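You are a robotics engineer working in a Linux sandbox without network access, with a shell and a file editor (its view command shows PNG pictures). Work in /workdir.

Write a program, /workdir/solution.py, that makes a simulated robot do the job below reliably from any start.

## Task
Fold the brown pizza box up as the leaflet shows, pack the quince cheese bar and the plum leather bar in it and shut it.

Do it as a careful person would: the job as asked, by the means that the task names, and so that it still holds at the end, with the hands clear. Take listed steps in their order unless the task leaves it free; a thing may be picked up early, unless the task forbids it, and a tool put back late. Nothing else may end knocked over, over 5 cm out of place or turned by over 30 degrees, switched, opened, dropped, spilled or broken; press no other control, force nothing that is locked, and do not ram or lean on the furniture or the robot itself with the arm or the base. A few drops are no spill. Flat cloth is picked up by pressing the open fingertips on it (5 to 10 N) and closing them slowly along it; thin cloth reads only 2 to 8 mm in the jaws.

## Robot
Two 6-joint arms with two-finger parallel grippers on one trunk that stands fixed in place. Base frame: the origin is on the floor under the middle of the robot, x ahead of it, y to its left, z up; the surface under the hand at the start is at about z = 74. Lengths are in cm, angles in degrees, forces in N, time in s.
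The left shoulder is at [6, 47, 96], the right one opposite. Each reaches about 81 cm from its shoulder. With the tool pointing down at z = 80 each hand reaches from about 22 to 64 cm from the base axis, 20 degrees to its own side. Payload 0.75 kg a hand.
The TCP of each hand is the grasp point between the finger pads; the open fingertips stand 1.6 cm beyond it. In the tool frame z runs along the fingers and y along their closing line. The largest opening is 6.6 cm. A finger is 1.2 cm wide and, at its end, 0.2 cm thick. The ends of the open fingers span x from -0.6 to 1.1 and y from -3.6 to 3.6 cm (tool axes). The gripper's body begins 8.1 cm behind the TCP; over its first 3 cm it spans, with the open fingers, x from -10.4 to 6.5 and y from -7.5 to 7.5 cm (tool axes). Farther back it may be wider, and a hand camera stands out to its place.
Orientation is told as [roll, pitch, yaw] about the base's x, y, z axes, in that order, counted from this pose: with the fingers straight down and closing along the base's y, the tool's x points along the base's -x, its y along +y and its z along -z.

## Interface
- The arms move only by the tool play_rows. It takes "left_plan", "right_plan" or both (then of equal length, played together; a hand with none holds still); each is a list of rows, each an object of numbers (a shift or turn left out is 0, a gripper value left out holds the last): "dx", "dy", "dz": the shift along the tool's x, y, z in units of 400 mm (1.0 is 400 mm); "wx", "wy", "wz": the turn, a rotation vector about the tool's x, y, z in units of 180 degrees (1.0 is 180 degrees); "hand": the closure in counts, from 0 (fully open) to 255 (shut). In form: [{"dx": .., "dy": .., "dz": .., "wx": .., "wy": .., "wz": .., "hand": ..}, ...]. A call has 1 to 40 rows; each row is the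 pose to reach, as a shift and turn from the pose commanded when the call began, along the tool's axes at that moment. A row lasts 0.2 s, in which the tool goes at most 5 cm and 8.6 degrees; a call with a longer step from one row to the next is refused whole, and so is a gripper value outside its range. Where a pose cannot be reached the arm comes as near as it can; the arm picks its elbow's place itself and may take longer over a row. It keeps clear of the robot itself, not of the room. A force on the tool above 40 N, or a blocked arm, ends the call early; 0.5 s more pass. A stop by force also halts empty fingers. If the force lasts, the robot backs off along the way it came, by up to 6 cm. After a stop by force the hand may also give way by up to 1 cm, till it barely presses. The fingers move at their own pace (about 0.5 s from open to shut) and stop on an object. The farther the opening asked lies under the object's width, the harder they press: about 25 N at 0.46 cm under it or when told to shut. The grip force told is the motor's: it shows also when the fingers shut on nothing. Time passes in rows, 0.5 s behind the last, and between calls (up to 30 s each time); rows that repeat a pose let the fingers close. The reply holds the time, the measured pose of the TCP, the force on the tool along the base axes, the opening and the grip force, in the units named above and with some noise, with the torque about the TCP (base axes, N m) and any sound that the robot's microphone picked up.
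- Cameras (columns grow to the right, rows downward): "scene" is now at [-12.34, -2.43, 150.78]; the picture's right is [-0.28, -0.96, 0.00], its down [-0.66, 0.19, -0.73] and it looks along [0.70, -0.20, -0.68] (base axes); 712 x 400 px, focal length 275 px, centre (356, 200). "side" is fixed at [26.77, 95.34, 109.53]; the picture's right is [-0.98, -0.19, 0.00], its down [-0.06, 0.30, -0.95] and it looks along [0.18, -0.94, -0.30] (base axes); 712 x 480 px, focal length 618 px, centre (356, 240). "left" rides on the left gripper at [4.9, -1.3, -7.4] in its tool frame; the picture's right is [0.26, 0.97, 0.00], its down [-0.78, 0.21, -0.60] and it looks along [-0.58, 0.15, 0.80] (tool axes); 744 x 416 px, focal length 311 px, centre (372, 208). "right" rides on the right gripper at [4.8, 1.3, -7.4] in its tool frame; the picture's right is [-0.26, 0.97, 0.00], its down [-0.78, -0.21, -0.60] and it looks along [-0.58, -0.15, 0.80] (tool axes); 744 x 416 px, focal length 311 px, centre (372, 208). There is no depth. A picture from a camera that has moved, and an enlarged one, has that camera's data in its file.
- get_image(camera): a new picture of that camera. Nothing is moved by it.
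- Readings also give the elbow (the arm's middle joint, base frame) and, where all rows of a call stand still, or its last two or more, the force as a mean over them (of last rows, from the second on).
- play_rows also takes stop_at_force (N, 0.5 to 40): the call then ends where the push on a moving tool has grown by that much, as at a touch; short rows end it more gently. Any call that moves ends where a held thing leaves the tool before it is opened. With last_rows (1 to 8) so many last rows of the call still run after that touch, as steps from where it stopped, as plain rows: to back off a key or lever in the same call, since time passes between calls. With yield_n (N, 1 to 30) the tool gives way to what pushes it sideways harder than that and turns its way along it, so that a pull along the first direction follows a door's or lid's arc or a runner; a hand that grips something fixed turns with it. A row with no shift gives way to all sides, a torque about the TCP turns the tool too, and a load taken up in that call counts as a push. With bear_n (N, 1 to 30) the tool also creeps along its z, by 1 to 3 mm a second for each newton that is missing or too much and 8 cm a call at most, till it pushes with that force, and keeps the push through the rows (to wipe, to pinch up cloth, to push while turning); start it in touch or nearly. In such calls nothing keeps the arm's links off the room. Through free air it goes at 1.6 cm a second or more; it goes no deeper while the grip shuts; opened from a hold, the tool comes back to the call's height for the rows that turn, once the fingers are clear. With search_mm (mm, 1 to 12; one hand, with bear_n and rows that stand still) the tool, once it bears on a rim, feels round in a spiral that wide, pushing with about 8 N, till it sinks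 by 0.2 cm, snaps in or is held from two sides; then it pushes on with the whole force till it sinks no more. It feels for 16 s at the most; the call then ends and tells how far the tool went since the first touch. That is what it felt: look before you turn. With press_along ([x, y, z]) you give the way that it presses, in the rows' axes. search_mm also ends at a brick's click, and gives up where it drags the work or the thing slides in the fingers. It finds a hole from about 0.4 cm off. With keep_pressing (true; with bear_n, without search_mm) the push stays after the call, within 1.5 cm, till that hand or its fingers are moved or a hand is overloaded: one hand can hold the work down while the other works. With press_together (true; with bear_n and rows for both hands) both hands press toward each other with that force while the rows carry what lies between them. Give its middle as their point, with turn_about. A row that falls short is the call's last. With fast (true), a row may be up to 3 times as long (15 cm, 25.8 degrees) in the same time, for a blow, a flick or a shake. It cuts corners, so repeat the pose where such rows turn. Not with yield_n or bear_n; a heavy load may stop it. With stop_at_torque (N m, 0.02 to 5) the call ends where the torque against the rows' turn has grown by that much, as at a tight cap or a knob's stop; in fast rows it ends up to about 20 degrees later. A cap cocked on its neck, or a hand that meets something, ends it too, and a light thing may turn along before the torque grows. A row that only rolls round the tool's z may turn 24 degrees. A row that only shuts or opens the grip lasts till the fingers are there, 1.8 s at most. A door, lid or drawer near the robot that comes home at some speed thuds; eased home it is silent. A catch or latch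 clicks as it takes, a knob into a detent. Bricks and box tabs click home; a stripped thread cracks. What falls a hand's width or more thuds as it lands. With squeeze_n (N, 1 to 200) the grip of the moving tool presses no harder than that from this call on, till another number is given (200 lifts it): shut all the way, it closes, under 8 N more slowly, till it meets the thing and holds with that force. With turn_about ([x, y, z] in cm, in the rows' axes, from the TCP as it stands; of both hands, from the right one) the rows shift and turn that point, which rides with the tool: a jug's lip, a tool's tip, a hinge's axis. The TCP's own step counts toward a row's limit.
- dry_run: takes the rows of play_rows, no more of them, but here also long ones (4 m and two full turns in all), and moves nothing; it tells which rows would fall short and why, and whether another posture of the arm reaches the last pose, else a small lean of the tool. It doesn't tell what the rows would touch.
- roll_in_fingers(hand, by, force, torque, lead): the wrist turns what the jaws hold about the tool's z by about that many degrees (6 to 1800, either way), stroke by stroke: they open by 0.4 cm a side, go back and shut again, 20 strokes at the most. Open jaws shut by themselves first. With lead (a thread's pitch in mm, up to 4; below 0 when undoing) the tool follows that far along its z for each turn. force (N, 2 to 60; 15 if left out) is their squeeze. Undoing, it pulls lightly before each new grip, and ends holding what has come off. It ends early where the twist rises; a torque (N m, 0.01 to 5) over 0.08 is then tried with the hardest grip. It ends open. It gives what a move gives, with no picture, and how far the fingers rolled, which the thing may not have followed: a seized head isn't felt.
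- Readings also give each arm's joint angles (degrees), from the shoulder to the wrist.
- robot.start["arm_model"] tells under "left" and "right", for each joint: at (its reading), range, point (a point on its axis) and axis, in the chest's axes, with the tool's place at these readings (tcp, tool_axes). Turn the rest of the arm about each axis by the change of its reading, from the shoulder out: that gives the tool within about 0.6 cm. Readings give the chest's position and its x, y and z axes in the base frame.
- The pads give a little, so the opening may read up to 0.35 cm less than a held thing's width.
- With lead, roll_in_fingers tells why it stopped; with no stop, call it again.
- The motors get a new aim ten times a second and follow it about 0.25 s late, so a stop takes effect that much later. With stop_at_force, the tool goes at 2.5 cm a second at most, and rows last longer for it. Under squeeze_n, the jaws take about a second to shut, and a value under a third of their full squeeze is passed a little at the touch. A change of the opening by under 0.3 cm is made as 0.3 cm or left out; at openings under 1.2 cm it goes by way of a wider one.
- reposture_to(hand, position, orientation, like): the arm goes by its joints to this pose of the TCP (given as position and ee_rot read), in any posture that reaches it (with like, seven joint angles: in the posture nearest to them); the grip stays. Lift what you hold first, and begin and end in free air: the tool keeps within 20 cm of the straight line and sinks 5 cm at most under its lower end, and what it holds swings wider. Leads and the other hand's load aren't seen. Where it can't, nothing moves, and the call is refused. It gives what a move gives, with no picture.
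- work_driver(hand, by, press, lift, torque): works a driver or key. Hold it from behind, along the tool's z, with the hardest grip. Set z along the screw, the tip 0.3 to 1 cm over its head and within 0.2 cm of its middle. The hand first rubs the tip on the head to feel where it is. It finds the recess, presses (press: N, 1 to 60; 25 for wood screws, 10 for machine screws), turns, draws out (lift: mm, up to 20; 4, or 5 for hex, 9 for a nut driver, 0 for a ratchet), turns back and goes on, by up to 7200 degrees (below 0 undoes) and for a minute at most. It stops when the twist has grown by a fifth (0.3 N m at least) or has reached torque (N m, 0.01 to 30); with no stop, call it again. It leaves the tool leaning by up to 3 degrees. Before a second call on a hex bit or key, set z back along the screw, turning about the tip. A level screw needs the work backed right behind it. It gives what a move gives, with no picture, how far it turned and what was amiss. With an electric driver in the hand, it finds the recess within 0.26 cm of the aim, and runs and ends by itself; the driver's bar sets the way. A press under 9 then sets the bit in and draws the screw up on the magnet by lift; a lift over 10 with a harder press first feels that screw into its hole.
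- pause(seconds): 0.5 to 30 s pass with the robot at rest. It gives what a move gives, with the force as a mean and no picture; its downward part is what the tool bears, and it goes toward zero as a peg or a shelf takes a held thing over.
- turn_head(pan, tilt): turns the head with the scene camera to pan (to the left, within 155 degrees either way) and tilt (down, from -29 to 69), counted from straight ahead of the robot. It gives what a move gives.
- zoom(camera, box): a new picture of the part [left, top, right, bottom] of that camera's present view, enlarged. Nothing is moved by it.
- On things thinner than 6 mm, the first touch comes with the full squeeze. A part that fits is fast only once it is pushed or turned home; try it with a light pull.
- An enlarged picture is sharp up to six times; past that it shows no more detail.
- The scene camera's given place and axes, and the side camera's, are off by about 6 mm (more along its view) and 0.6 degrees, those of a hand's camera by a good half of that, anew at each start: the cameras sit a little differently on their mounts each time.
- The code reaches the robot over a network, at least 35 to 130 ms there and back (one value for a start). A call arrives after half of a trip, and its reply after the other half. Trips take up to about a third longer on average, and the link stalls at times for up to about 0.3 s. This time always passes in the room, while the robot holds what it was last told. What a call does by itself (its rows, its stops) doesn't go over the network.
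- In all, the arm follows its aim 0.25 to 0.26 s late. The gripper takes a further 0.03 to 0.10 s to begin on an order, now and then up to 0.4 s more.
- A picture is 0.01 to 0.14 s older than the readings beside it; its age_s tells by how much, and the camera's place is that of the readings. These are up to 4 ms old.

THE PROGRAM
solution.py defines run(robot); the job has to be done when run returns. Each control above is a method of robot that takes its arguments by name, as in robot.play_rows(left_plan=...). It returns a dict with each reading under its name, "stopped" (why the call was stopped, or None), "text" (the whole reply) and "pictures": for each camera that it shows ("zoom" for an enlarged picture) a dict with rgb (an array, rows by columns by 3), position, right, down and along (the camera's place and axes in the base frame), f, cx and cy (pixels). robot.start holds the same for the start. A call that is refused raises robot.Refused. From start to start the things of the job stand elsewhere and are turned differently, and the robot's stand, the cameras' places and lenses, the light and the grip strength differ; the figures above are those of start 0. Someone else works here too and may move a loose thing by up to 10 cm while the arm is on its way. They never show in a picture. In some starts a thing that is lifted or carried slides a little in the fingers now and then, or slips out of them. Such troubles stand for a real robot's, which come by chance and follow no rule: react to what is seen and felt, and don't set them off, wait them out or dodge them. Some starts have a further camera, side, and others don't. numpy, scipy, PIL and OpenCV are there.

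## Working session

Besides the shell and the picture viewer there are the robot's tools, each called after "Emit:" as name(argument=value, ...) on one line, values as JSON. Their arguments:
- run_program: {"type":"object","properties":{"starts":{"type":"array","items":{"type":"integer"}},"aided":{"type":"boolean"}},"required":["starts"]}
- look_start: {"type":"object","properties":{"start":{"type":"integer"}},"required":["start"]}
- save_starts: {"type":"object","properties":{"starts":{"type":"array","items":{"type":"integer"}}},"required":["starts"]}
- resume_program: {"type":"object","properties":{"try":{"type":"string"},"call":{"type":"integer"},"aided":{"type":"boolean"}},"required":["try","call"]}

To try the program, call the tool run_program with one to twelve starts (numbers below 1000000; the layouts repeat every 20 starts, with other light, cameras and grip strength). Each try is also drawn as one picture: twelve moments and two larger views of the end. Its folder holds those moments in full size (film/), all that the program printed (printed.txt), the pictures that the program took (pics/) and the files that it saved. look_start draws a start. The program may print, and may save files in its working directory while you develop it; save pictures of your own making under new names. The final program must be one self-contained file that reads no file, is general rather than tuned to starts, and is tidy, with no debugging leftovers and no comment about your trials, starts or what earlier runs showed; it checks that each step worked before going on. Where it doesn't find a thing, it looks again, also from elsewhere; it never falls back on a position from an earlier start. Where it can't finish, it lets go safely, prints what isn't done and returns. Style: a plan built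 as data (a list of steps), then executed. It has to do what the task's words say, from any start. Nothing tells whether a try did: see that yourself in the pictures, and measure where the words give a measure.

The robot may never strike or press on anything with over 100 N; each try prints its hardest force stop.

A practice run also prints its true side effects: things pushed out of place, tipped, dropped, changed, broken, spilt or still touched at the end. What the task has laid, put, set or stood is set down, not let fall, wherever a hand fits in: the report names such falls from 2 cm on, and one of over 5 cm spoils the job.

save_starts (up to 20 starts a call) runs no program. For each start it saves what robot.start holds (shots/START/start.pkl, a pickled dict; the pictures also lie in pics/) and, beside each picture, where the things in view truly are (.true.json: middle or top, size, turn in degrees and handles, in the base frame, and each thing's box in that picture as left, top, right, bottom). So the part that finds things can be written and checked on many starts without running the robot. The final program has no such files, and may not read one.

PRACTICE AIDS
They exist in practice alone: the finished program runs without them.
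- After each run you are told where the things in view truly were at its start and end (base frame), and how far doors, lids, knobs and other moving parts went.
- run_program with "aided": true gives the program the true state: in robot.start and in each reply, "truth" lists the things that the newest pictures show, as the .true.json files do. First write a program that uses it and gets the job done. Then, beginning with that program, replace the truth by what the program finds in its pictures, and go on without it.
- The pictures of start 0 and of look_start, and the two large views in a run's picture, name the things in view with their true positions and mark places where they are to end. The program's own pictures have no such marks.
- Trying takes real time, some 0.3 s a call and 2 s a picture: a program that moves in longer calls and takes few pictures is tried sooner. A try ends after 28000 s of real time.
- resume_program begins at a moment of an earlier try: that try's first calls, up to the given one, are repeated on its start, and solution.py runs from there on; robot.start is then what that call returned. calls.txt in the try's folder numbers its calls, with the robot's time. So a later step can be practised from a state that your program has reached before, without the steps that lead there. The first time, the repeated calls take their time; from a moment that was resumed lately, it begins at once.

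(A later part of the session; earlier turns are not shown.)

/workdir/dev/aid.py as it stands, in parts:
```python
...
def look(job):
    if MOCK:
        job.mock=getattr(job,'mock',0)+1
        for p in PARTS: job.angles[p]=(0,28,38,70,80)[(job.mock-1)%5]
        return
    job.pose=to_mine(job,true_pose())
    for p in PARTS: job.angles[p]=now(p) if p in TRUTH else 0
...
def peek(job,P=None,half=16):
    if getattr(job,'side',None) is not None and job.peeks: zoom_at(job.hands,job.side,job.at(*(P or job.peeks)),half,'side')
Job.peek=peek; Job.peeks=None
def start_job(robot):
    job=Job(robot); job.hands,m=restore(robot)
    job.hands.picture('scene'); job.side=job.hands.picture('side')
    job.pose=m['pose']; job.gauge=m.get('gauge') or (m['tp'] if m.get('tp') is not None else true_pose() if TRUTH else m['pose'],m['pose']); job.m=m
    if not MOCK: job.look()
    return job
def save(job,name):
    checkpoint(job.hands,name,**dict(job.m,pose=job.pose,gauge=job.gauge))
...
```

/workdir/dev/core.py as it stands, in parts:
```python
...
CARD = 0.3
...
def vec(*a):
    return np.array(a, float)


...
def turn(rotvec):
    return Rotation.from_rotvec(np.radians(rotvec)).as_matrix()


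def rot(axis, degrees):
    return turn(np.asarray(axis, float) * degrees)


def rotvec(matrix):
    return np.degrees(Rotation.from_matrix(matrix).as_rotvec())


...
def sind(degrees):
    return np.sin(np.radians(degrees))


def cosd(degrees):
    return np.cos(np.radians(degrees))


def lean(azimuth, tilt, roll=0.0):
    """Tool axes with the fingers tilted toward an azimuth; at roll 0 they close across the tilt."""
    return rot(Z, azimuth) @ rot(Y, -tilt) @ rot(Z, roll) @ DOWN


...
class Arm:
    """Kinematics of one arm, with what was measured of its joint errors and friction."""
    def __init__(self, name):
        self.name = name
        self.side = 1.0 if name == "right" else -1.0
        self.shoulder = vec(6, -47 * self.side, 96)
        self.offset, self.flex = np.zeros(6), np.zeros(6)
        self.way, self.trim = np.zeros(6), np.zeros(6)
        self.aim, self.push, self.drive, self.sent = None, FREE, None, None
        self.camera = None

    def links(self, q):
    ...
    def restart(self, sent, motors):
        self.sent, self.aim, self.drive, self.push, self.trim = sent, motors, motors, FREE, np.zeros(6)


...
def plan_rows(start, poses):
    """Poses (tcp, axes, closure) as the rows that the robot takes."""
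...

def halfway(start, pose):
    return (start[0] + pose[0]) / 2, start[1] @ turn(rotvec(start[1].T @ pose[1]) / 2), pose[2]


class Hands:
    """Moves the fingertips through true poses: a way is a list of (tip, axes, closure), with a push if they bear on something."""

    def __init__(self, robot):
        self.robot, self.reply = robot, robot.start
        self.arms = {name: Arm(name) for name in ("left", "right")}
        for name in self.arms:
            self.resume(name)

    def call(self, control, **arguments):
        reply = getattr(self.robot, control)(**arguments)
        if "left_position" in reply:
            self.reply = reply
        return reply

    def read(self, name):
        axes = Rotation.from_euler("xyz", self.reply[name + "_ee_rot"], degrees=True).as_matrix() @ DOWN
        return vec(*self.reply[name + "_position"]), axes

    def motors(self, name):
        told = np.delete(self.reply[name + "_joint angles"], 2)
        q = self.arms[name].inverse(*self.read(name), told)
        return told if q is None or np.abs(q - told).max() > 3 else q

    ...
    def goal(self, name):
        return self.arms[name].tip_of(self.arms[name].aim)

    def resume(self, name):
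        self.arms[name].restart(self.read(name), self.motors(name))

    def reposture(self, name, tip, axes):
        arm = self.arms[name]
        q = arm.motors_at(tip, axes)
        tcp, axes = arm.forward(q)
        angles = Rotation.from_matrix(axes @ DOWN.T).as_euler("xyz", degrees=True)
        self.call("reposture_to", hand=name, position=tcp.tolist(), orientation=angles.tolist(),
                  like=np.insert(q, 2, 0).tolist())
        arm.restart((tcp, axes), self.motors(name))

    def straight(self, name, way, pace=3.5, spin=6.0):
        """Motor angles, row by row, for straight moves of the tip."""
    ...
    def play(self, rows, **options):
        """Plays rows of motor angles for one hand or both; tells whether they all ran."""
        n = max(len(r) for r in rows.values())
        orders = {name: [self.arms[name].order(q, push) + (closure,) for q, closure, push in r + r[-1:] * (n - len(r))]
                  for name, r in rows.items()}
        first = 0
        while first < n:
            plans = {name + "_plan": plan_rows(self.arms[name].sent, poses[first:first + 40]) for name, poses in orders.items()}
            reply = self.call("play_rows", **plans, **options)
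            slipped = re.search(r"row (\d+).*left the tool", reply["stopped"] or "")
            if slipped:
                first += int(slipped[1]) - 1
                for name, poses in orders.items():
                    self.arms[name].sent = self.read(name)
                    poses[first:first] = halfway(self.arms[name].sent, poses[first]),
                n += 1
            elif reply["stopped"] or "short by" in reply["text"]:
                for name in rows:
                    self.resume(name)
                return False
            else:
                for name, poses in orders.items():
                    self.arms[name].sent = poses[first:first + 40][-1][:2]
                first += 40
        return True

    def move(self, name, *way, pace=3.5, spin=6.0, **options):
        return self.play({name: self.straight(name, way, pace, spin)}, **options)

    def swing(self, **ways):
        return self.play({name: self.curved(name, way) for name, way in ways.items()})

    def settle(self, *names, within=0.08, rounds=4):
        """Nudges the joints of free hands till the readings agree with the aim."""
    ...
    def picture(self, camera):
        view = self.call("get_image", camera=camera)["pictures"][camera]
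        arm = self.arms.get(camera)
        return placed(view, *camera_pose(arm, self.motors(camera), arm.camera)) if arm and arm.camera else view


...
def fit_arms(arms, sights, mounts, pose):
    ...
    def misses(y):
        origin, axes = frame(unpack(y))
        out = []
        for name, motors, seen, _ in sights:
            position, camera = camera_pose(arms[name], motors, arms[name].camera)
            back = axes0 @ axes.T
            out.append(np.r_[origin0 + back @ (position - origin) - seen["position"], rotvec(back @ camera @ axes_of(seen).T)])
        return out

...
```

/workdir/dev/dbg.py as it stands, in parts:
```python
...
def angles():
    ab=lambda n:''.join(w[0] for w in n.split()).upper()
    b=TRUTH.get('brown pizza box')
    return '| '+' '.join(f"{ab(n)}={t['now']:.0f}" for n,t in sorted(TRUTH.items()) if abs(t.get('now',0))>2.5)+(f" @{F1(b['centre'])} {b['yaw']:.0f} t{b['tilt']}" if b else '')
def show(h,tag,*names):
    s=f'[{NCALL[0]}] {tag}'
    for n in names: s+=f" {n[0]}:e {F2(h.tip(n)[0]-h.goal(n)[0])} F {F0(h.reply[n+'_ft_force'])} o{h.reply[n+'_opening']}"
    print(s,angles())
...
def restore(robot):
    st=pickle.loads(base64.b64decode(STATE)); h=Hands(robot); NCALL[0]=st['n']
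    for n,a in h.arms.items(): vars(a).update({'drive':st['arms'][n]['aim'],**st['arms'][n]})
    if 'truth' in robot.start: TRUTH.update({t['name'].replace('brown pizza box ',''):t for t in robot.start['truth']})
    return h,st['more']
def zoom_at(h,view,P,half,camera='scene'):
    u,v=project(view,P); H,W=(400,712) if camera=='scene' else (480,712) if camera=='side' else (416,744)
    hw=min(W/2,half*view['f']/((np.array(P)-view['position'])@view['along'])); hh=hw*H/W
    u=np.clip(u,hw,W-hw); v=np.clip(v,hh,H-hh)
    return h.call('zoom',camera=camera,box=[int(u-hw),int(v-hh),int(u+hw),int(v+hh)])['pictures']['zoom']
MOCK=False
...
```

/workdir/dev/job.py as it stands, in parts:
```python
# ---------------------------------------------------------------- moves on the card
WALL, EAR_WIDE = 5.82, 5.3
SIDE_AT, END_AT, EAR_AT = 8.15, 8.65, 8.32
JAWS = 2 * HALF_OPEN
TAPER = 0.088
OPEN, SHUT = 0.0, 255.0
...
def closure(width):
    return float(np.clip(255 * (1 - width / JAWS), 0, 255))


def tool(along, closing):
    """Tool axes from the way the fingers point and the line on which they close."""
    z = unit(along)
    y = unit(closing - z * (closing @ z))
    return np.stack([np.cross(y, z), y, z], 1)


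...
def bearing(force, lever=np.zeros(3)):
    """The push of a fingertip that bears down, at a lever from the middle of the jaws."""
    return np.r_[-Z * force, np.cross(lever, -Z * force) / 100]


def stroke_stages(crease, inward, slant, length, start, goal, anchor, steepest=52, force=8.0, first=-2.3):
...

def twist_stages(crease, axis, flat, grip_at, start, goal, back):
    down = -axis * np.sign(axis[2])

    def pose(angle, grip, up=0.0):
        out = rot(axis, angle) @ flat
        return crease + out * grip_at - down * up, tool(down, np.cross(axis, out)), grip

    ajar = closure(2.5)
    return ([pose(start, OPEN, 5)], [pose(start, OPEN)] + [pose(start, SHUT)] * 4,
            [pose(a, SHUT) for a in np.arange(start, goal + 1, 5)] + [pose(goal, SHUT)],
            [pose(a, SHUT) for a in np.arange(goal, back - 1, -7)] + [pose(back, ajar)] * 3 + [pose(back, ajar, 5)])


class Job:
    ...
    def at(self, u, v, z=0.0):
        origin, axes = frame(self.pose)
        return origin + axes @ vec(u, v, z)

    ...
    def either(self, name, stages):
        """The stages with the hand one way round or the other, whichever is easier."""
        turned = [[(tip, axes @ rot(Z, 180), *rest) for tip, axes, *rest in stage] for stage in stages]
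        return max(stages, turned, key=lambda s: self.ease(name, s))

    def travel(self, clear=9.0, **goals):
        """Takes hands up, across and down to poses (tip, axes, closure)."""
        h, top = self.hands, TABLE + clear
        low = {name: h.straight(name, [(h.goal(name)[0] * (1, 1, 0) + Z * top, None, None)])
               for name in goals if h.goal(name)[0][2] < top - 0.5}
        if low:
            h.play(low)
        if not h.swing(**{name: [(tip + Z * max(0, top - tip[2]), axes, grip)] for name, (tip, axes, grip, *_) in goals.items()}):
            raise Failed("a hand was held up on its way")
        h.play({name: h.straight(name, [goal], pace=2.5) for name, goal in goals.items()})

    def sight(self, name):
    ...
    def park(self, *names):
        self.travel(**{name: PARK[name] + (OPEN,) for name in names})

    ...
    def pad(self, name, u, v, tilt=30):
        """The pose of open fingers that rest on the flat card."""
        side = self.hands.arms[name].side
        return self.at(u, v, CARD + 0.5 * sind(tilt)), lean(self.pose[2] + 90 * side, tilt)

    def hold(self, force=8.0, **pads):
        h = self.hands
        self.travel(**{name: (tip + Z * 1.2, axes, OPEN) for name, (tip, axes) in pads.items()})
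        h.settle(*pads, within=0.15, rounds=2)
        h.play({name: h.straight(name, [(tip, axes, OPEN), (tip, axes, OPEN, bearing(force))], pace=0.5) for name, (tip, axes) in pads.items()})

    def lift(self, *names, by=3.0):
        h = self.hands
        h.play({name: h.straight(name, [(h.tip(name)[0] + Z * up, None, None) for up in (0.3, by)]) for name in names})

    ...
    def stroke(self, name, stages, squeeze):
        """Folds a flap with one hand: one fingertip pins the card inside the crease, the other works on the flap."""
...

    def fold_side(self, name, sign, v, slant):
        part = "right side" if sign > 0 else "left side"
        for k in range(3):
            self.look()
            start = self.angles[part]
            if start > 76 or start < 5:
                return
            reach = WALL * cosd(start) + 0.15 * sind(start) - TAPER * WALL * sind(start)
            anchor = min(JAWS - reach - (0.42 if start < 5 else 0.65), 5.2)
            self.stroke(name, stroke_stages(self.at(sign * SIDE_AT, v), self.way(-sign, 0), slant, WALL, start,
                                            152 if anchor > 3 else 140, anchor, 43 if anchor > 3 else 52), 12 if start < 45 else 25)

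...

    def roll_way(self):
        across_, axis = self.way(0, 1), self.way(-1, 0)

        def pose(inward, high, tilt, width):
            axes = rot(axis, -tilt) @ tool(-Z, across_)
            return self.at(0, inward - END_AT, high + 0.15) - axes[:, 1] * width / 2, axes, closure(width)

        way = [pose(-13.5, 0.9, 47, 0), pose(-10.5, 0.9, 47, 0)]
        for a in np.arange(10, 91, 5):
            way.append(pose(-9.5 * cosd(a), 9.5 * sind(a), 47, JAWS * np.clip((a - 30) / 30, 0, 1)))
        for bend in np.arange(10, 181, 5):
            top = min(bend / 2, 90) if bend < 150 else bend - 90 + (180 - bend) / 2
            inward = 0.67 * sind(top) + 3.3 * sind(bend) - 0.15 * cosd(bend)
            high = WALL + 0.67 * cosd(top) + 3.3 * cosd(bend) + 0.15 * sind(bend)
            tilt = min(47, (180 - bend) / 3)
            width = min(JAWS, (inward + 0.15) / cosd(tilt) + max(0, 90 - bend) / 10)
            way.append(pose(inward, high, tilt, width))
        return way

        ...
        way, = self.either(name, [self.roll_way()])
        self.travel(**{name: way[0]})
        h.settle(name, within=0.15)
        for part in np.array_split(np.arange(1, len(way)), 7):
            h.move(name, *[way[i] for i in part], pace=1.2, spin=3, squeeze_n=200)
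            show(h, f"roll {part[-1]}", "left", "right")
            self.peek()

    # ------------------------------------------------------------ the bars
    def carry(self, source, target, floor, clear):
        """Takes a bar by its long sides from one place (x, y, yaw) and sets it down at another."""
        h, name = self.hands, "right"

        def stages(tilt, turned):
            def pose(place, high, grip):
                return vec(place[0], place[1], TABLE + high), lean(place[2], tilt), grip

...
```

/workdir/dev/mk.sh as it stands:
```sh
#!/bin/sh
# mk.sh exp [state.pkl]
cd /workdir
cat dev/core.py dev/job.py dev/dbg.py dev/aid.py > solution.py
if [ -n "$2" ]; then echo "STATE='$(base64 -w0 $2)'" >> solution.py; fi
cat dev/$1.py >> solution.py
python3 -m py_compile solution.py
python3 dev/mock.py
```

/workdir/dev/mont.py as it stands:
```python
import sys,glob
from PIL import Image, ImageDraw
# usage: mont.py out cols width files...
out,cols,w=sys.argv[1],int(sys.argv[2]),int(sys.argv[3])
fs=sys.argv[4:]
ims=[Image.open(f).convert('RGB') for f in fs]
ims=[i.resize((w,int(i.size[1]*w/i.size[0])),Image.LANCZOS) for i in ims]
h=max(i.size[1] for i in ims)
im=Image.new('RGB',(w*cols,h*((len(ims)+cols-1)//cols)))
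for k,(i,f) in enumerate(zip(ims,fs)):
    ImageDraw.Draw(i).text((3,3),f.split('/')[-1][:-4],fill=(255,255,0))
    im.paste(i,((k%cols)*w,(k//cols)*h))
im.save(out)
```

Emit:
resume_program(try="031_start0", call=117, aided=true)

```text
start 0: the program ran to its end; ended at 425 s after 103 calls; force stops 0; side effects: sweets box lid is still touched; picture: runs/033_start0/film.png
truly, at the start (base frame, cm): brown pizza box middle [42.2, 10.4, 74.1], turned -10.0 degrees; quince cheese bar middle [37.3, -24.0, 74.8], turned -64.0 degrees; brown pizza box inside top [42.2, 10.5, 74.3], turned -10.0 degrees; plum leather bar middle [63.2, -18.3, 74.8], turned -99.0 degrees; brown pizza box left front ear middle [29.3, 1.3, 74.1], turned to -0.0 degrees (shut 90.0, open 0.0); brown pizza box left side middle [31.3, 12.3, 74.1], turned to -0.0 degrees (shut 90.0, open 0.0); brown pizza box inner wall middle [39.0, -7.4, 74.1], turned to -0.0 degrees (shut 90.0, open 0.0); brown pizza box front wall middle [40.1, -1.0, 74.1], turned to -0.0 degrees (shut 90.0, open 0.0); brown pizza box wall top middle [39.5, -4.2, 74.1], turned to -0.0 degrees (shut 90.0, open 0.0); brown pizza box left back ear middle [33.3, 23.4, 74.1], turned to 0.0 degrees (shut 90.0, open 0.0); brown pizza box back wall middle [44.2, 21.8, 74.1], turned to -0.0 degrees (shut 90.0, open 0.0); brown pizza box right front ear middle [51.0, -2.7, 74.1], turned to -0.0 degrees (shut 90.0, open 0.0); brown pizza box right side middle [53.1, 8.4, 74.1], turned to -0.0 degrees (shut 90.0, open 0.0); brown pizza box left lid wing middle [36.5, 34.8, 74.1], turned to 0.0 degrees (shut 90.0, open 0.0); brown pizza box right back ear middle [55.0, 19.5, 74.1], turned to 0.0 degrees (shut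 90.0, open 0.0)
truly, at the end (base frame, cm): brown pizza box middle [38.6, -0.2, 74.2], turned -2.0 degrees; quince cheese bar middle [50.8, -29.0, 74.8], turned -91.0 degrees; brown pizza box inside top [38.6, 0.0, 74.4], turned -2.0 degrees; plum leather bar middle [63.2, -18.3, 74.8], turned -99.0 degrees; brown pizza box lid middle [39.5, 22.5, 74.1], turned to 1.0 degrees (shut 90.0, open 0.0); brown pizza box left front ear middle [32.4, -8.7, 77.5], turned to 81.5 degrees (shut 90.0, open 0.0); brown pizza box back wall middle [39.0, 11.4, 74.2], turned to -1.3 degrees (shut 90.0, open 0.0); brown pizza box left lid wing middle [29.5, 23.2, 74.2], turned to 0.6 degrees (shut 90.0, open 0.0); brown pizza box right lid wing middle [49.4, 22.4, 74.2], turned to 0.1 degrees (shut 90.0, open 0.0); brown pizza box left back ear middle [33.1, 8.8, 77.6], turned to 81.4 degrees (shut 90.0, open 0.0); brown pizza box left side middle [29.9, 0.2, 77.1], turned to 79.5 degrees (shut 90.0, open 0.0); brown pizza box right back ear middle [44.8, 8.3, 77.7], turned to 82.9 degrees (shut 90.0, open 0.0); brown pizza box front wall middle [38.1, -11.7, 74.2], turned to 0.4 degrees (shut 90.0, open 0.0); brown pizza box right front ear middle [44.2, -9.3, 77.6], turned to 78.9 degrees (shut 90.0, open 0.0); brown pizza box wall top middle [38.0, -15.0, 74.2], turned to -0.2 degrees (shut 90.0, open 0.0); brown pizza box lid flap middle [39.9, 33.0, 74.2], turned to 0.4 degrees (shut 90.0, open 0.0)
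truly, parts that move: brown pizza box left front ear turns from 90 (shut) to 0 (open) degrees: -0 at the start, -8.8 to 153.9 on the way, 81.5 at the end; brown pizza box left side turns from 90 (shut) to 0 (open) degrees: -0 at the start, -0 to 139.1 on the way, 79.5 at the end; brown pizza box inner wall turns from 90 (shut) to 0 (open) degrees: -0 at the start, -0 to 0.3 on the way, 0.2 at the end; brown pizza box front wall turns from 90 (shut) to 0 (open) degrees: -0 at the start, -0.6 to 0.5 on the way, 0.4 at the end; brown pizza box wall top turns from 90 (shut) to 0 (open) degrees: -0 at the start, -0.3 to 0.9 on the way, -0.2 at the end; brown pizza box left back ear turns from 90 (shut) to 0 (open) degrees: 0 at the start, -8.8 to 154.2 on the way, 81.4 at the end; brown pizza box back wall turns from 90 (shut) to 0 (open) degrees: -0 at the start, -2.8 to 0.2 on the way, -1.3 at the end; brown pizza box right front ear turns from 90 (shut) to 0 (open) degrees: -0 at the start, -0.9 to 149.5 on the way, 78.9 at the end
[125] dragged l:e -0.22,-0.35,-0.01 F -6,8,16 o6.57 r:e -0.13,0.32,0.09 F -14,-1,17 o6.6 | RS=77 @37.6,1.0,74.2 7 t0
[37.68  1.44  7.89]
[138] bite r:e -0.22,-0.21,0.06 F -1,-1,13 o5.15 | RS=77 @37.5,0.9,74.2 7 t0
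[139] fold r:e -0.23,-0.12,0.02 F -9,-4,23 o5.12 | LFE=-4 LS=57 RS=77 @37.4,0.9,74.2 7 t0
[140] off | LS=26 RS=77 @38.2,1.3,74.2 7 t0
[149] bite r:e 0.08,-0.19,0.01 F -5,-5,15 o5.69 | LS=26 RS=77 @38.1,1.2,74.2 7 t0
[150] fold r:e -0.21,-0.27,-0.07 F -12,-8,26 o4.76 | LS=77 RS=77 @38.2,1.2,74.2 7 t0
[152] off | LS=38 RS=77 @39.1,0.8,74.2 4 t0
[160] bite r:e -0.00,-0.07,0.04 F -1,-2,12 o5.46 | LS=39 RS=77 @39.0,0.7,74.2 4 t0
[162] fold r:e -0.40,-0.19,0.13 F -10,-7,24 o0.99 | LS=122 RS=77 @39.0,0.6,74.1 4 t0
[164] off | LS=68 RS=77 @39.7,0.9,74.2 5 t0
[172] bite r:e -0.09,-0.26,0.04 F -1,-2,12 o5.51 | LS=68 RS=77 @39.5,0.7,74.1 5 t0
[174] fold r:e -0.37,-0.22,0.20 F -17,-13,24 o2.44 | LBE=-9 LFE=-9 LS=139 RS=77 @39.5,0.7,74.1 5 t0
[176] off | LS=79 RS=77 @40.2,0.7,74.2 5 t0
[182] dragged l:e 0.10,-0.11,0.04 F -7,4,9 o6.58 r:e -0.11,-0.35,0.08 F 11,4,2 o6.51 | LS=79 RS=77 @38.6,0.2,74.2 -1 t0
[38.47  0.6  -0.27]
== checkpoint near at call 183 t=338.1
[192] pinch l:e 0.30,-0.45,1.01 F 2,-0,6 o0.21 | LS=79 RS=84 @38.4,0.1,74.2 -1 t0
[193] top l:e 0.40,0.14,1.07 F -19,22,4 o0.23 r:e 0.04,-0.12,0.11 F 1,2,14 o6.55 | LS=79 RBE=157 RS=83 @38.4,0.1,74.1 -1 t0
[194] off | LS=79 RBE=83 RS=78 @38.5,0.0,74.2 -1 t0
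[198] pinch l:e 0.21,-0.38,0.71 F -0,-1,8 o0.2 | LS=87 RBE=83 RS=78 @38.5,0.0,74.2 -1 t0
[199] top l:e 0.47,0.39,0.67 F 3,-5,-3 o0.2 r:e 0.10,-0.24,0.09 F 0,0,16 o6.57 | LBE=154 LS=86 RBE=83 RS=78 @38.7,-0.1,74.2 -2 t0
[200] off | LBE=82 LS=79 RBE=83 RS=78 @38.7,-0.1,74.2 -2 t0
[211] pinch r:e -0.08,0.05,-0.04 F -2,-2,3 o0.2 | LBE=81 LS=79 RBE=83 RS=87 @38.6,-0.1,74.2 -2 t0
[212] top l:e 0.13,0.14,0.01 F -4,2,19 o6.57 r:e -0.25,-0.09,0.01 F -18,-21,4 o0.35 | LBE=81 LS=79 RBE=83 RFE=150 RS=81 @38.6,-0.1,74.1 -2 t0
[213] off | LBE=81 LS=79 RBE=83 RFE=79 RS=78 @38.6,-0.1,74.2 -2 t0
[217] pinch r:e 0.06,-0.07,-0.11 F -1,-3,5 o0.2 | LBE=81 LS=86 RBE=83 RFE=79 RS=78 @38.6,-0.1,74.2 -2 t0
[218] top l:e 0.13,0.12,0.01 F -3,1,18 o6.57 r:e 0.26,0.05,0.02 F 7,11,-8 o0.23 | BW=-3 LBE=81 LFE=154 LS=83 RBE=83 RFE=79 RS=78 @38.6,-0.1,74.3 -2 t1
[219] off | LBE=81 LFE=82 LS=80 RBE=83 RFE=79 RS=78 @38.6,-0.2,74.2 -2 t0
== checkpoint ears at call 220 t=425.3
```

```bash
cd /workdir
python3 - <<'E'
s=open('dev/core.py').read()
s=s.replace("        self.camera = None\n","        self.camera, self.lost = None, False\n")
s=s.replace("                    self.arms[name].sent = self.read(name)\n","                    self.arms[name].sent, self.arms[name].lost = self.read(name), True\n")
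s=s.replace("        self.arms[name].restart(self.read(name), self.motors(name))\n","        self.arms[name].restart(self.read(name), self.motors(name))\n        self.arms[name].lost = True\n")
s=s.replace("        arm.restart((tcp, axes), self.motors(name))\n","        arm.restart((tcp, axes), self.motors(name))\n        arm.lost = False\n")
open('dev/core.py','w').write(s)
s=open('dev/job.py').read()
s=s.replace('''            h.play(low)
        if not h.swing(''','''            h.play(low)
        for name in goals:
            if h.arms[name].lost:
                h.reposture(name, *h.goal(name))
        if not h.swing(''')
old=s[s.index('    def roll_way(self):'):s.index('    # ------------------------------------------------------------ the bars')]
new='''    def roll_way(self, start):
        """Jaws that roll the front wall over: one fingertip pushes the inner wall round, the other backs the front wall."""
        upright = tool(-Z, self.way(0, 1))

        def pose(tip, tilt, width, grip=None):
            axes = rot(self.way(1, 0), tilt) @ upright
            return self.at(0, tip[0] - END_AT, tip[1] + CARD / 2) - axes[:, 1] * width / 2, axes, closure(width) if grip is None else grip

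        def heading(angle):
            return vec(-cosd(angle), sind(angle))

        shapes = np.array([(0, 0, start, 4.3), (20, 8, 27, 4.0), (45, 15, 33, 3.9), (70, 22, 38, 4.0), (90, 30, 45, 4.2),
                           (90, 50, 60, 4.4), (90, 70, 75, 4.5), (90, 88, 90, 4.5)])
        way = [pose(vec(-13.5, 0.5), 48, 0), pose(vec(-11.2, 0.5), 48, 0)]
        for t in np.linspace(0.1, len(shapes) - 1, 50):
            wall, top, inner, along = (np.interp(t, np.arange(len(shapes)), column) for column in shapes.T)
            slope = wall + top + inner
            tip = WALL * heading(wall) + TOP * heading(wall + top) + along * heading(slope) + CARD / 2 * heading(slope - 90)
            span = tip[0] + CARD / 2
            tilt = min(48, 0.6 * (270 - slope), np.degrees(np.arccos(np.clip(span / JAWS, 0, 1))))
            way.append(pose(tip, tilt, JAWS * np.clip((t - 1) / 2, 0, 1) if t < 4 else min(JAWS, span / cosd(tilt))))
        return way

    def roll_front(self):
        h, name = self.hands, "right"
        way, = self.either(name, [self.roll_way(self.angles["inner wall"])])
        self.travel(**{name: way[0]})
        h.settle(name, within=0.15)
        for k, part in enumerate(np.array_split(np.arange(1, len(way)), 9)):
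            h.move(name, *[way[i] for i in part], pace=1.2, spin=3, squeeze_n=200)
            show(h, f"roll {part[-1]}", "right")
            if k % 2 == 0:
                self.peek()
            if k == 5:
                self.lift("left")
                self.park("left")
        h.move(name, *[way[-1][:2] + (SHUT,)] * 4)
        show(h, "shut", name)
        h.move(name, *[way[-1][:2] + (closure(3),)] * 4)
        show(h, "open", name)

'''
s=s.replace(old,new).replace("WALL, EAR_WIDE = 5.82, 5.3","WALL, TOP, INNER, EAR_WIDE = 5.82, 0.67, 5.56, 5.3")
open('dev/job.py','w').write(s)
s=open('dev/aid.py').read()
s=s.replace("    if getattr(job,'side',None) is not None and job.peeks: zoom_at(job.hands,job.side,job.at(*(P or job.peeks)),half,'side')",
"    if job.peeks: zoom_at(job.hands,job.scene,job.at(*(P or job.peeks)),half)")
s=s.replace("job.hands.picture('scene'); job.side=job.hands.picture('side')","job.scene=job.hands.picture('scene')")
open('dev/aid.py','w').write(s)
s=open('dev/dbg.py').read()
s=s.replace("vars(a).update({'drive':st['arms'][n]['aim'],**st['arms'][n]})","vars(a).update({'drive':st['arms'][n]['aim'],'lost':True,**st['arms'][n]})")
open('dev/dbg.py','w').write(s)
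E
cat > dev/y1.py <<'E'
def run(robot):
    job=start_job(robot); h=job.hands; job.peeks=(0,-10,4)
    job.lift('left'); job.hold(left=job.pad('left',0,2)); job.look()
    job.stroke('right',stroke_stages(job.at(0,-15.14),job.way(0,1),0,INNER,0,60,0.56,45),10)
    save(job,'iw'); job.look()
    if MOCK: job.angles['inner wall']=19
    job.roll_front()
    save(job,'front')
E
sh dev/mk.sh y1 runs/033_start0/state_ears.pkl
```

```text
mock ok
```

Emit:
resume_program(try="033_start0", call=220, aided=true)

```text
start 0: the program crashed; ended at 456 s after 21 calls; force stops 0; side effects: sweets box is still touched; sweets box front is still touched; sweets box roll is still touched; picture: runs/034_start0/film.png
truly, at the start (base frame, cm): brown pizza box middle [42.2, 10.4, 74.1], turned -10.0 degrees; quince cheese bar middle [37.3, -24.0, 74.8], turned -64.0 degrees; brown pizza box inside top [42.2, 10.5, 74.3], turned -10.0 degrees; plum leather bar middle [63.2, -18.3, 74.8], turned -99.0 degrees; brown pizza box left front ear middle [29.3, 1.3, 74.1], turned to -0.0 degrees (shut 90.0, open 0.0); brown pizza box left side middle [31.3, 12.3, 74.1], turned to -0.0 degrees (shut 90.0, open 0.0); brown pizza box inner wall middle [39.0, -7.4, 74.1], turned to -0.0 degrees (shut 90.0, open 0.0); brown pizza box front wall middle [40.1, -1.0, 74.1], turned to -0.0 degrees (shut 90.0, open 0.0); brown pizza box wall top middle [39.5, -4.2, 74.1], turned to -0.0 degrees (shut 90.0, open 0.0); brown pizza box left back ear middle [33.3, 23.4, 74.1], turned to 0.0 degrees (shut 90.0, open 0.0); brown pizza box back wall middle [44.2, 21.8, 74.1], turned to -0.0 degrees (shut 90.0, open 0.0); brown pizza box right front ear middle [51.0, -2.7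, 74.1], turned to -0.0 degrees (shut 90.0, open 0.0); brown pizza box right side middle [53.1, 8.4, 74.1], turned to -0.0 degrees (shut 90.0, open 0.0); brown pizza box left lid wing middle [36.5, 34.8, 74.1], turned to 0.0 degrees (shut 90.0, open 0.0); brown pizza box right back ear middle [55.0, 19.5, 74.1], turned to 0.0 degrees (shut 90.0, open 0.0)
truly, at the end (base frame, cm): brown pizza box middle [38.6, -0.1, 74.1], turned -2.0 degrees; quince cheese bar middle [50.8, -29.0, 74.8], turned -91.0 degrees; brown pizza box inside top [38.6, 0.1, 74.3], turned -2.0 degrees; plum leather bar middle [63.2, -18.3, 74.8], turned -99.0 degrees; brown pizza box inner wall middle [37.9, -18.1, 74.6], turned to 7.9 degrees (shut 90.0, open 0.0); brown pizza box wall top middle [38.0, -14.9, 74.1], turned to 0.2 degrees (shut 90.0, open 0.0); brown pizza box front wall middle [38.1, -11.7, 74.1], turned to -0.0 degrees (shut 90.0, open 0.0); brown pizza box left back ear middle [33.1, 8.9, 77.5], turned to 81.4 degrees (shut 90.0, open 0.0); brown pizza box right back ear middle [44.8, 8.3, 77.6], turned to 82.8 degrees (shut 90.0, open 0.0); brown pizza box left side middle [29.9, 0.2, 77.0], turned to 79.1 degrees (shut 90.0, open 0.0); brown pizza box left front ear middle [32.4, -8.6, 77.5], turned to 81.3 degrees (shut 90.0, open 0.0); brown pizza box back wall middle [39.0, 11.5, 74.1], turned to 0.0 degrees (shut 90.0, open 0.0); brown pizza box right side middle [47.3, -0.5, 77.0], turned to 77.5 degrees (shut 90.0, open 0.0); brown pizza box right front ear middle [44.2, -9.2, 77.6], turned to 78.9 degrees (shut 90.0, open 0.0); brown pizza box lid middle [39.4, 22.5, 74.1], turned to -0.0 degrees (shut 90.0, open 0.0); brown pizza box left lid wing middle [29.5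, 23.2, 74.2], turned to 0.6 degrees (shut 90.0, open 0.0)
truly, parts that move: brown pizza box left front ear turns from 90 (shut) to 0 (open) degrees: -0 at the start, -8.8 to 153.9 on the way, 81.3 at the end; brown pizza box left side turns from 90 (shut) to 0 (open) degrees: -0 at the start, -0 to 139.1 on the way, 79.1 at the end; brown pizza box inner wall turns from 90 (shut) to 0 (open) degrees: -0 at the start, -0 to 27.9 on the way, 7.9 at the end; brown pizza box front wall turns from 90 (shut) to 0 (open) degrees: -0 at the start, -0.6 to 0.5 on the way, -0 at the end; brown pizza box wall top turns from 90 (shut) to 0 (open) degrees: -0 at the start, -0.3 to 11.5 on the way, 0.2 at the end; brown pizza box left back ear turns from 90 (shut) to 0 (open) degrees: 0 at the start, -8.8 to 154.2 on the way, 81.4 at the end; brown pizza box back wall turns from 90 (shut) to 0 (open) degrees: -0 at the start, -2.8 to 0.2 on the way, 0 at the end; brown pizza box right front ear turns from 90 (shut) to 0 (open) degrees: -0 at the start, -0.9 to 149.5 on the way, 78.9 at the end
[237] bite r:e 0.03,0.05,0.10 F -1,-2,15 o5.98 | LBE=81 LFE=82 LS=79 RBE=83 RFE=79 RS=78 @38.6,-0.1,74.1 -2 t0
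  [238] TEXT None right hand out of reach, approached as far as the arm can: row 29 (row 29: the arm would meet the other arm; short by 0.3 cm and 3.0 degrees)
[238] fold r:e 0.00,0.00,0.00 F -8,-12,18 o5.84 | IW=28 LBE=81 LFE=81 LS=79 RBE=83 RFE=79 RS=78 WT=12 @38.6,-0.1,74.1 -2 t0
  [240] TEXT None right hand out of reach, approached as far as the arm can: row 1 (row 1: the arm would meet the other arm; short by 0.8 cm and 3.0 degrees)
[240] off | IW=8 LBE=81 LFE=81 LS=79 RBE=83 RFE=79 RS=78 @38.6,-0.1,74.1 -2 t0
== checkpoint iw at call 240 t=456.3
Traceback (most recent call last):
  File "solution.py", line 978, in run
    job.roll_front()
    ~~~~~~~~~~~~~~^^
  File "solution.py", line 848, in roll_front
    self.travel(**{name: way[0]})
    ~~~~~~~~~~~^^^^^^^^^^^^^^^^^^
  File "solution.py", line 708, in travel
    h.play(low)
    ~~~~~~^^^^^
  File "solution.py", line 260, in play
    reply = self.call("play_rows", **plans, **options)
  File "solution.py", line 899, in call
    r=_call(s,control,**k); NCALL[0]+=1
  File "solution.py", line 189, in call
    reply = getattr(self.robot, control)(**arguments)
Refused: row 1 steps farther than a row can; nothing moved
```

```bash
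cd /workdir; python3 - <<'E'
s=open('dev/core.py').read()
old=s[s.index('def halfway('):s.index('class Hands:')]
new='''def in_steps(starts, orders):
    """The same poses for each hand, with more between them wherever a step is too long for a row; also which pose each row leads to."""
    out, leads, last = {name: [] for name in orders}, [], dict(starts)
    for k, poses in enumerate(zip(*orders.values())):
        steps = {name: (tcp - last[name][0], rotvec(last[name][1].T @ axes), grip) for name, (tcp, axes, grip) in zip(orders, poses)}
        n = int(max(max(np.linalg.norm(shift) / 4.8, np.linalg.norm(swing) / 8.3) for shift, swing, _ in steps.values())) + 1
        for name, (shift, swing, grip) in steps.items():
            out[name] += [(last[name][0] + shift * t, last[name][1] @ turn(swing * t), grip) for t in np.arange(1, n + 1) / n]
            last[name] = out[name][-1]
        leads += [k] * n
    return out, leads


'''
s=s.replace(old,new)
old=s[s.index('        first = 0\n        while first < n:'):s.index('    def move(self, name')]
new='''        while orders[next(iter(rows))]:
            orders = in_steps({name: self.arms[name].sent for name in rows}, orders)
            reply = self.call("play_rows", **{name + "_plan": plan_rows(self.arms[name].sent, orders[name][:40]) for name in rows}, **options)
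            slipped = re.search(r"row (\\d+).*left the tool", reply["stopped"] or "")
            if not slipped and (reply["stopped"] or "short by" in reply["text"]):
                for name in rows:
                    self.resume(name)
                return False
            for name in rows:
                arm = self.arms[name]
                arm.sent, arm.lost = (self.read(name), True) if slipped else (orders[name][:40][-1][:2], arm.lost)
                orders[name] = orders[name][int(slipped[1]) - 1 if slipped else 40:]
        return True

'''
s=s.replace(old,new)
s=s.replace("; also which pose each row leads to.",".").replace("out, leads, last = {name: [] for name in orders}, [], dict(starts)","out, last = {name: [] for name in orders}, dict(starts)").replace("    for k, poses in enumerate(zip(*orders.values())):","    for poses in zip(*orders.values()):").replace("        leads += [k] * n\n    return out, leads","    return out")
open('dev/core.py','w').write(s)
E
cat > dev/y1.py <<'E'
def run(robot):
    job=start_job(robot); h=job.hands; job.peeks=(0,-10,4)
    job.lift('left'); job.park('left'); job.look()
    job.stroke('right',stroke_stages(job.at(0,-15.14),job.way(0,1),0,INNER,0,60,0.25,45),10)
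    job.look(); job.travel(right=(job.at(0,-22,6),lean(90,30),OPEN),left=(job.at(0,4,9),lean(-90,30),OPEN))
    job.hold(left=job.pad('left',0,3)); job.look()
    save(job,'iw')
    if MOCK: job.angles['inner wall']=19
    job.roll_front()
    save(job,'front')
E
sh dev/mk.sh y1 runs/033_start0/state_ears.pkl
```

```text
mock ok
```

Emit:
resume_program(try="033_start0", call=220, aided=true)

```text
start 0: the program ran to its end; ended at 501 s after 48 calls; force stops 1, the hardest at 40 N; side effects: sweets box inner is still touched; picture: runs/035_start0/film.png
truly, at the start (base frame, cm): brown pizza box middle [42.2, 10.4, 74.1], turned -10.0 degrees; quince cheese bar middle [37.3, -24.0, 74.8], turned -64.0 degrees; brown pizza box inside top [42.2, 10.5, 74.3], turned -10.0 degrees; plum leather bar middle [63.2, -18.3, 74.8], turned -99.0 degrees; brown pizza box left front ear middle [29.3, 1.3, 74.1], turned to -0.0 degrees (shut 90.0, open 0.0); brown pizza box left side middle [31.3, 12.3, 74.1], turned to -0.0 degrees (shut 90.0, open 0.0); brown pizza box inner wall middle [39.0, -7.4, 74.1], turned to -0.0 degrees (shut 90.0, open 0.0); brown pizza box front wall middle [40.1, -1.0, 74.1], turned to -0.0 degrees (shut 90.0, open 0.0); brown pizza box wall top middle [39.5, -4.2, 74.1], turned to -0.0 degrees (shut 90.0, open 0.0); brown pizza box left back ear middle [33.3, 23.4, 74.1], turned to 0.0 degrees (shut 90.0, open 0.0); brown pizza box back wall middle [44.2, 21.8, 74.1], turned to -0.0 degrees (shut 90.0, open 0.0); brown pizza box right front ear middle [51.0, -2.7, 74.1], turned to -0.0 degrees (shut 90.0, open 0.0); brown pizza box right side middle [53.1, 8.4, 74.1], turned to -0.0 degrees (shut 90.0, open 0.0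); brown pizza box left lid wing middle [36.5, 34.8, 74.1], turned to 0.0 degrees (shut 90.0, open 0.0); brown pizza box right back ear middle [55.0, 19.5, 74.1], turned to 0.0 degrees (shut 90.0, open 0.0)
truly, at the end (base frame, cm): brown pizza box middle [39.9, 2.7, 74.1], turned -2.0 degrees; quince cheese bar middle [50.8, -29.0, 74.8], turned -91.0 degrees; brown pizza box inside top [39.9, 2.8, 74.3], turned -2.0 degrees; plum leather bar middle [63.2, -18.3, 74.8], turned -99.0 degrees; brown pizza box wall top middle [39.6, -5.1, 80.1], turned to 56.8 degrees (shut 90.0, open 0.0); brown pizza box inner wall middle [39.7, -2.0, 80.7], turned to 17.4 degrees (shut 90.0, open 0.0); brown pizza box front wall middle [39.5, -5.7, 77.1], turned to 96.0 degrees (shut 90.0, open 0.0); brown pizza box right front ear middle [46.1, -4.1, 77.5], turned to 127.1 degrees (shut 90.0, open 0.0); brown pizza box left front ear middle [33.2, -3.7, 77.5], turned to 125.7 degrees (shut 90.0, open 0.0); brown pizza box right side middle [48.6, 2.3, 77.0], turned to 77.5 degrees (shut 90.0, open 0.0); brown pizza box left side middle [31.1, 3.0, 77.0], turned to 78.1 degrees (shut 90.0, open 0.0); brown pizza box right back ear middle [46.1, 11.1, 77.6], turned to 82.2 degrees (shut 90.0, open 0.0); brown pizza box left back ear middle [34.3, 11.7, 77.6], turned to 80.8 degrees (shut 90.0, open 0.0); brown pizza box back wall middle [40.3, 14.2, 74.1], turned to 0.0 degrees (shut 90.0, open 0.0); brown pizza box lid flap middle [41.1, 35.8, 74.2], turned to 0.4 degrees (shut 90.0, open 0.0); brown pizza box left lid wing middle [30.8, 26.0, 74.2], turned to 0.6 degrees (shut 90.0, open 0.0)
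truly, parts that move: brown pizza box left front ear turns from 90 (shut) to 0 (open) degrees: -0 at the start, -0 to 130.2 on the way, 125.7 at the end; brown pizza box left side turns from 90 (shut) to 0 (open) degrees: -0 at the start, -0 to 79.5 on the way, 78.1 at the end; brown pizza box inner wall turns from 90 (shut) to 0 (open) degrees: -0 at the start, -0 to 49.6 on the way, 17.4 at the end; brown pizza box front wall turns from 90 (shut) to 0 (open) degrees: -0 at the start, -0 to 97.6 on the way, 96 at the end; brown pizza box wall top turns from 90 (shut) to 0 (open) degrees: -0 at the start, -0.2 to 56.8 on the way, 56.8 at the end; brown pizza box left back ear turns from 90 (shut) to 0 (open) degrees: 0 at the start, 0 to 81.4 on the way, 80.8 at the end; brown pizza box back wall turns from 90 (shut) to 0 (open) degrees: -0 at the start, -1.3 to 0.2 on the way, 0 at the end; brown pizza box right front ear turns from 90 (shut) to 0 (open) degrees: -0 at the start, -0 to 132.8 on the way, 127.1 at the end
[234] bite r:e 0.07,-0.04,0.11 F -6,-8,14 o5.72 | LBE=81 LFE=81 LS=79 RBE=83 RFE=79 RS=78 @38.6,-0.3,74.2 -2 t0
[235] fold r:e 0.08,-0.05,0.09 F -8,-15,19 o5.55 | IW=38 LBE=81 LFE=81 LS=79 RBE=83 RFE=79 RS=78 WT=8 @38.6,-0.3,74.2 -2 t0
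[237] off | IW=14 LBE=81 LFE=80 LS=78 RBE=83 RFE=79 RS=78 @38.7,0.1,74.2 -2 t0
== checkpoint iw at call 244 t=467.0
[249] roll 6 r:e 0.15,-0.41,-0.19 F -2,-5,-8 o0.0 | FW=5 IW=31 LBE=81 LFE=80 LS=78 RBE=83 RFE=79 RS=78 WT=10 @38.8,0.2,74.1 -2 t0
[251] roll 12 r:e 0.20,-0.41,-0.14 F -1,-4,-7 o1.66 | FW=25 IW=38 LBE=81 LFE=80 LS=78 RBE=83 RFE=79 RS=78 WT=14 @38.8,0.2,74.1 -2 t0
[252] roll 18 r:e 0.21,-0.20,0.02 F -7,-6,4 o4.42 | FW=58 IW=30 LBE=81 LFE=81 LS=78 RBE=83 RFE=80 RS=77 WT=9 @38.8,0.2,74.1 -2 t0
[254] roll 24 r:e 0.25,0.11,0.18 F -6,-6,7 o6.6 | FW=87 IW=28 LBE=81 LFE=89 LS=77 RBE=83 RFE=89 RS=75 WT=8 @38.8,0.2,74.1 -2 t0
[255] roll 30 r:e 0.37,-0.17,0.13 F -8,-10,7 o6.59 | FW=96 IW=38 LBE=81 LFE=121 LS=76 RBE=83 RFE=118 RS=74 WT=25 @38.8,0.2,74.1 -2 t0
[257] roll 36 r:e 0.54,0.18,1.61 F -13,-16,23 o6.6 | FW=98 IW=40 LBE=81 LFE=126 LS=74 RBE=83 RFE=124 RS=75 WT=34 @38.8,0.3,74.1 -2 t0
[262] roll 41 r:e 0.78,1.36,2.97 F -12,-13,29 o5.06 | FW=97 IW=49 LBE=81 LFE=130 LS=77 RBE=83 RFE=133 RS=77 WT=34 @39.2,0.9,74.1 -2 t0
  [264] TEXT stopped in row 4 (right hand): the force on the tool passed its limit at 40 N (the readings are from
[264] roll 46 r:e 0.00,0.00,0.00 F 7,7,0 o5.49 | FW=96 IW=48 LBE=81 LFE=121 LS=76 RBE=82 RFE=120 RS=77 WT=32 @39.5,1.9,74.1 -2 t0
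[265] roll 51 r:e 1.12,3.00,5.18 F -9,-8,31 o1.62 | FW=95 IW=50 LBE=81 LFE=120 LS=77 RBE=82 RFE=119 RS=77 WT=32 @39.5,1.9,74.1 -2 t0
[267] shut r:e 1.15,2.79,5.08 F -4,-4,32 o0.0 | FW=95 IW=26 LBE=81 LFE=124 LS=78 RBE=82 RFE=123 RS=78 WT=51 @39.5,2.0,74.1 -2 t0
[268] open r:e 1.45,2.07,4.78 F -4,-6,33 o2.98 | FW=96 IW=17 LBE=81 LFE=126 LS=78 RBE=82 RFE=127 RS=78 WT=57 @39.9,2.7,74.1 -2 t0
== checkpoint front at call 268 t=500.9
```

```bash
cd /workdir; python3 dev/mont.py tmp/a.png 3 560 $(ls runs/035_start0/pics/*zoom.png | tail -6)
```

```text
(no output)
```

View /workdir/tmp/a.png

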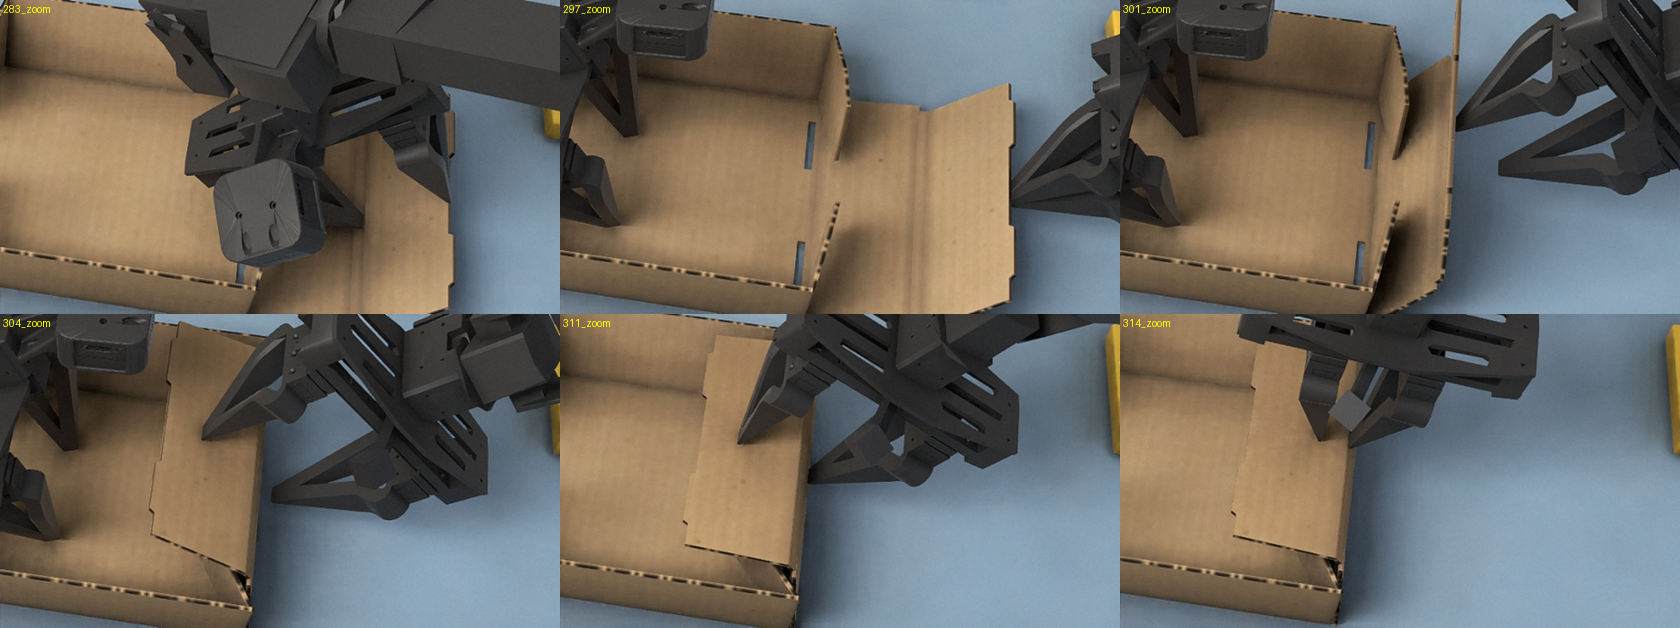

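```bash
cd /workdir
python3 - <<'E'
s=open('dev/job.py').read()
s=s.replace('''def twist_stages(''','''def crush_stages(crease, inward, start, goal, force=16.0):
    """Upright fingertips bear on the top edge of a standing wall and take it far over, so that it springs back to upright."""
    axes = tool(-Z, np.cross(Z, inward))

    def pose(angle, down, up=0.0):
        edge = crease + Z * (CARD / 2 * (1 + abs(cosd(angle))) + up) + WALL * (Z * sind(angle) - inward * cosd(angle))
        spring = CREASE * min(angle - start, 0.36 * angle + 10) / WALL
        forward = np.clip((spring + down * cosd(angle)) / sind(angle), -0.2 * down, 0.4 * down)
        return edge, axes, OPEN, bearing(down) + np.r_[inward * forward, 0, 0, 0]

    fold = [pose(a, force) for a in np.r_[start:goal:3.0, goal]]
    back = [pose(a, force * 0.6) for a in np.arange(goal, 95, -5.0)]
    return [pose(start, 0, 1.0)], [pose(start, 0, 0.2), pose(start, force)], fold + fold[-1:], back + [pose(95, 0, up) for up in (0.2, 0.6, 3)]


def twist_stages(''')
s=s.replace("JAWS = 2","CREASE = 1.2\nJAWS = 2")
s=s.replace('''    def fold_side(self''','''    def crush(self, name, sign, v, start, goal, wait=0):
        h = self.hands
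        above, press, fold, leave = self.either(name, crush_stages(self.at(sign * SIDE_AT, v), self.way(-sign, 0), start, goal))
        self.travel(**{name: above[0]})
        h.settle(name)
        h.move(name, *press, pace=0.4)
        show(h, "press", name)
        for part in np.array_split(np.arange(len(fold)), 2):
            h.move(name, *[fold[i] for i in part])
            show(h, "fold", name)
        if wait:
            h.call("pause", seconds=wait)
            show(h, "waited", name)
        h.move(name, *leave)
        show(h, "off")

    def fold_side(self''')
open('dev/job.py','w').write(s)
E
cat > dev/y1.py <<'E'
def run(robot):
    job=start_job(robot); h=job.hands; job.peeks=(8,2,3)
    for goal,wait in((138,0),(138,25),(148,0),(156,0),(164,0)):
        job.look()
        if MOCK: job.angles['right side']=78
        job.crush('left',1,3,job.angles['right side'],goal,wait)
    job.peek()
E
sh dev/mk.sh y1 runs/031_start0/state_far.pkl
```

```text
mock ok
```

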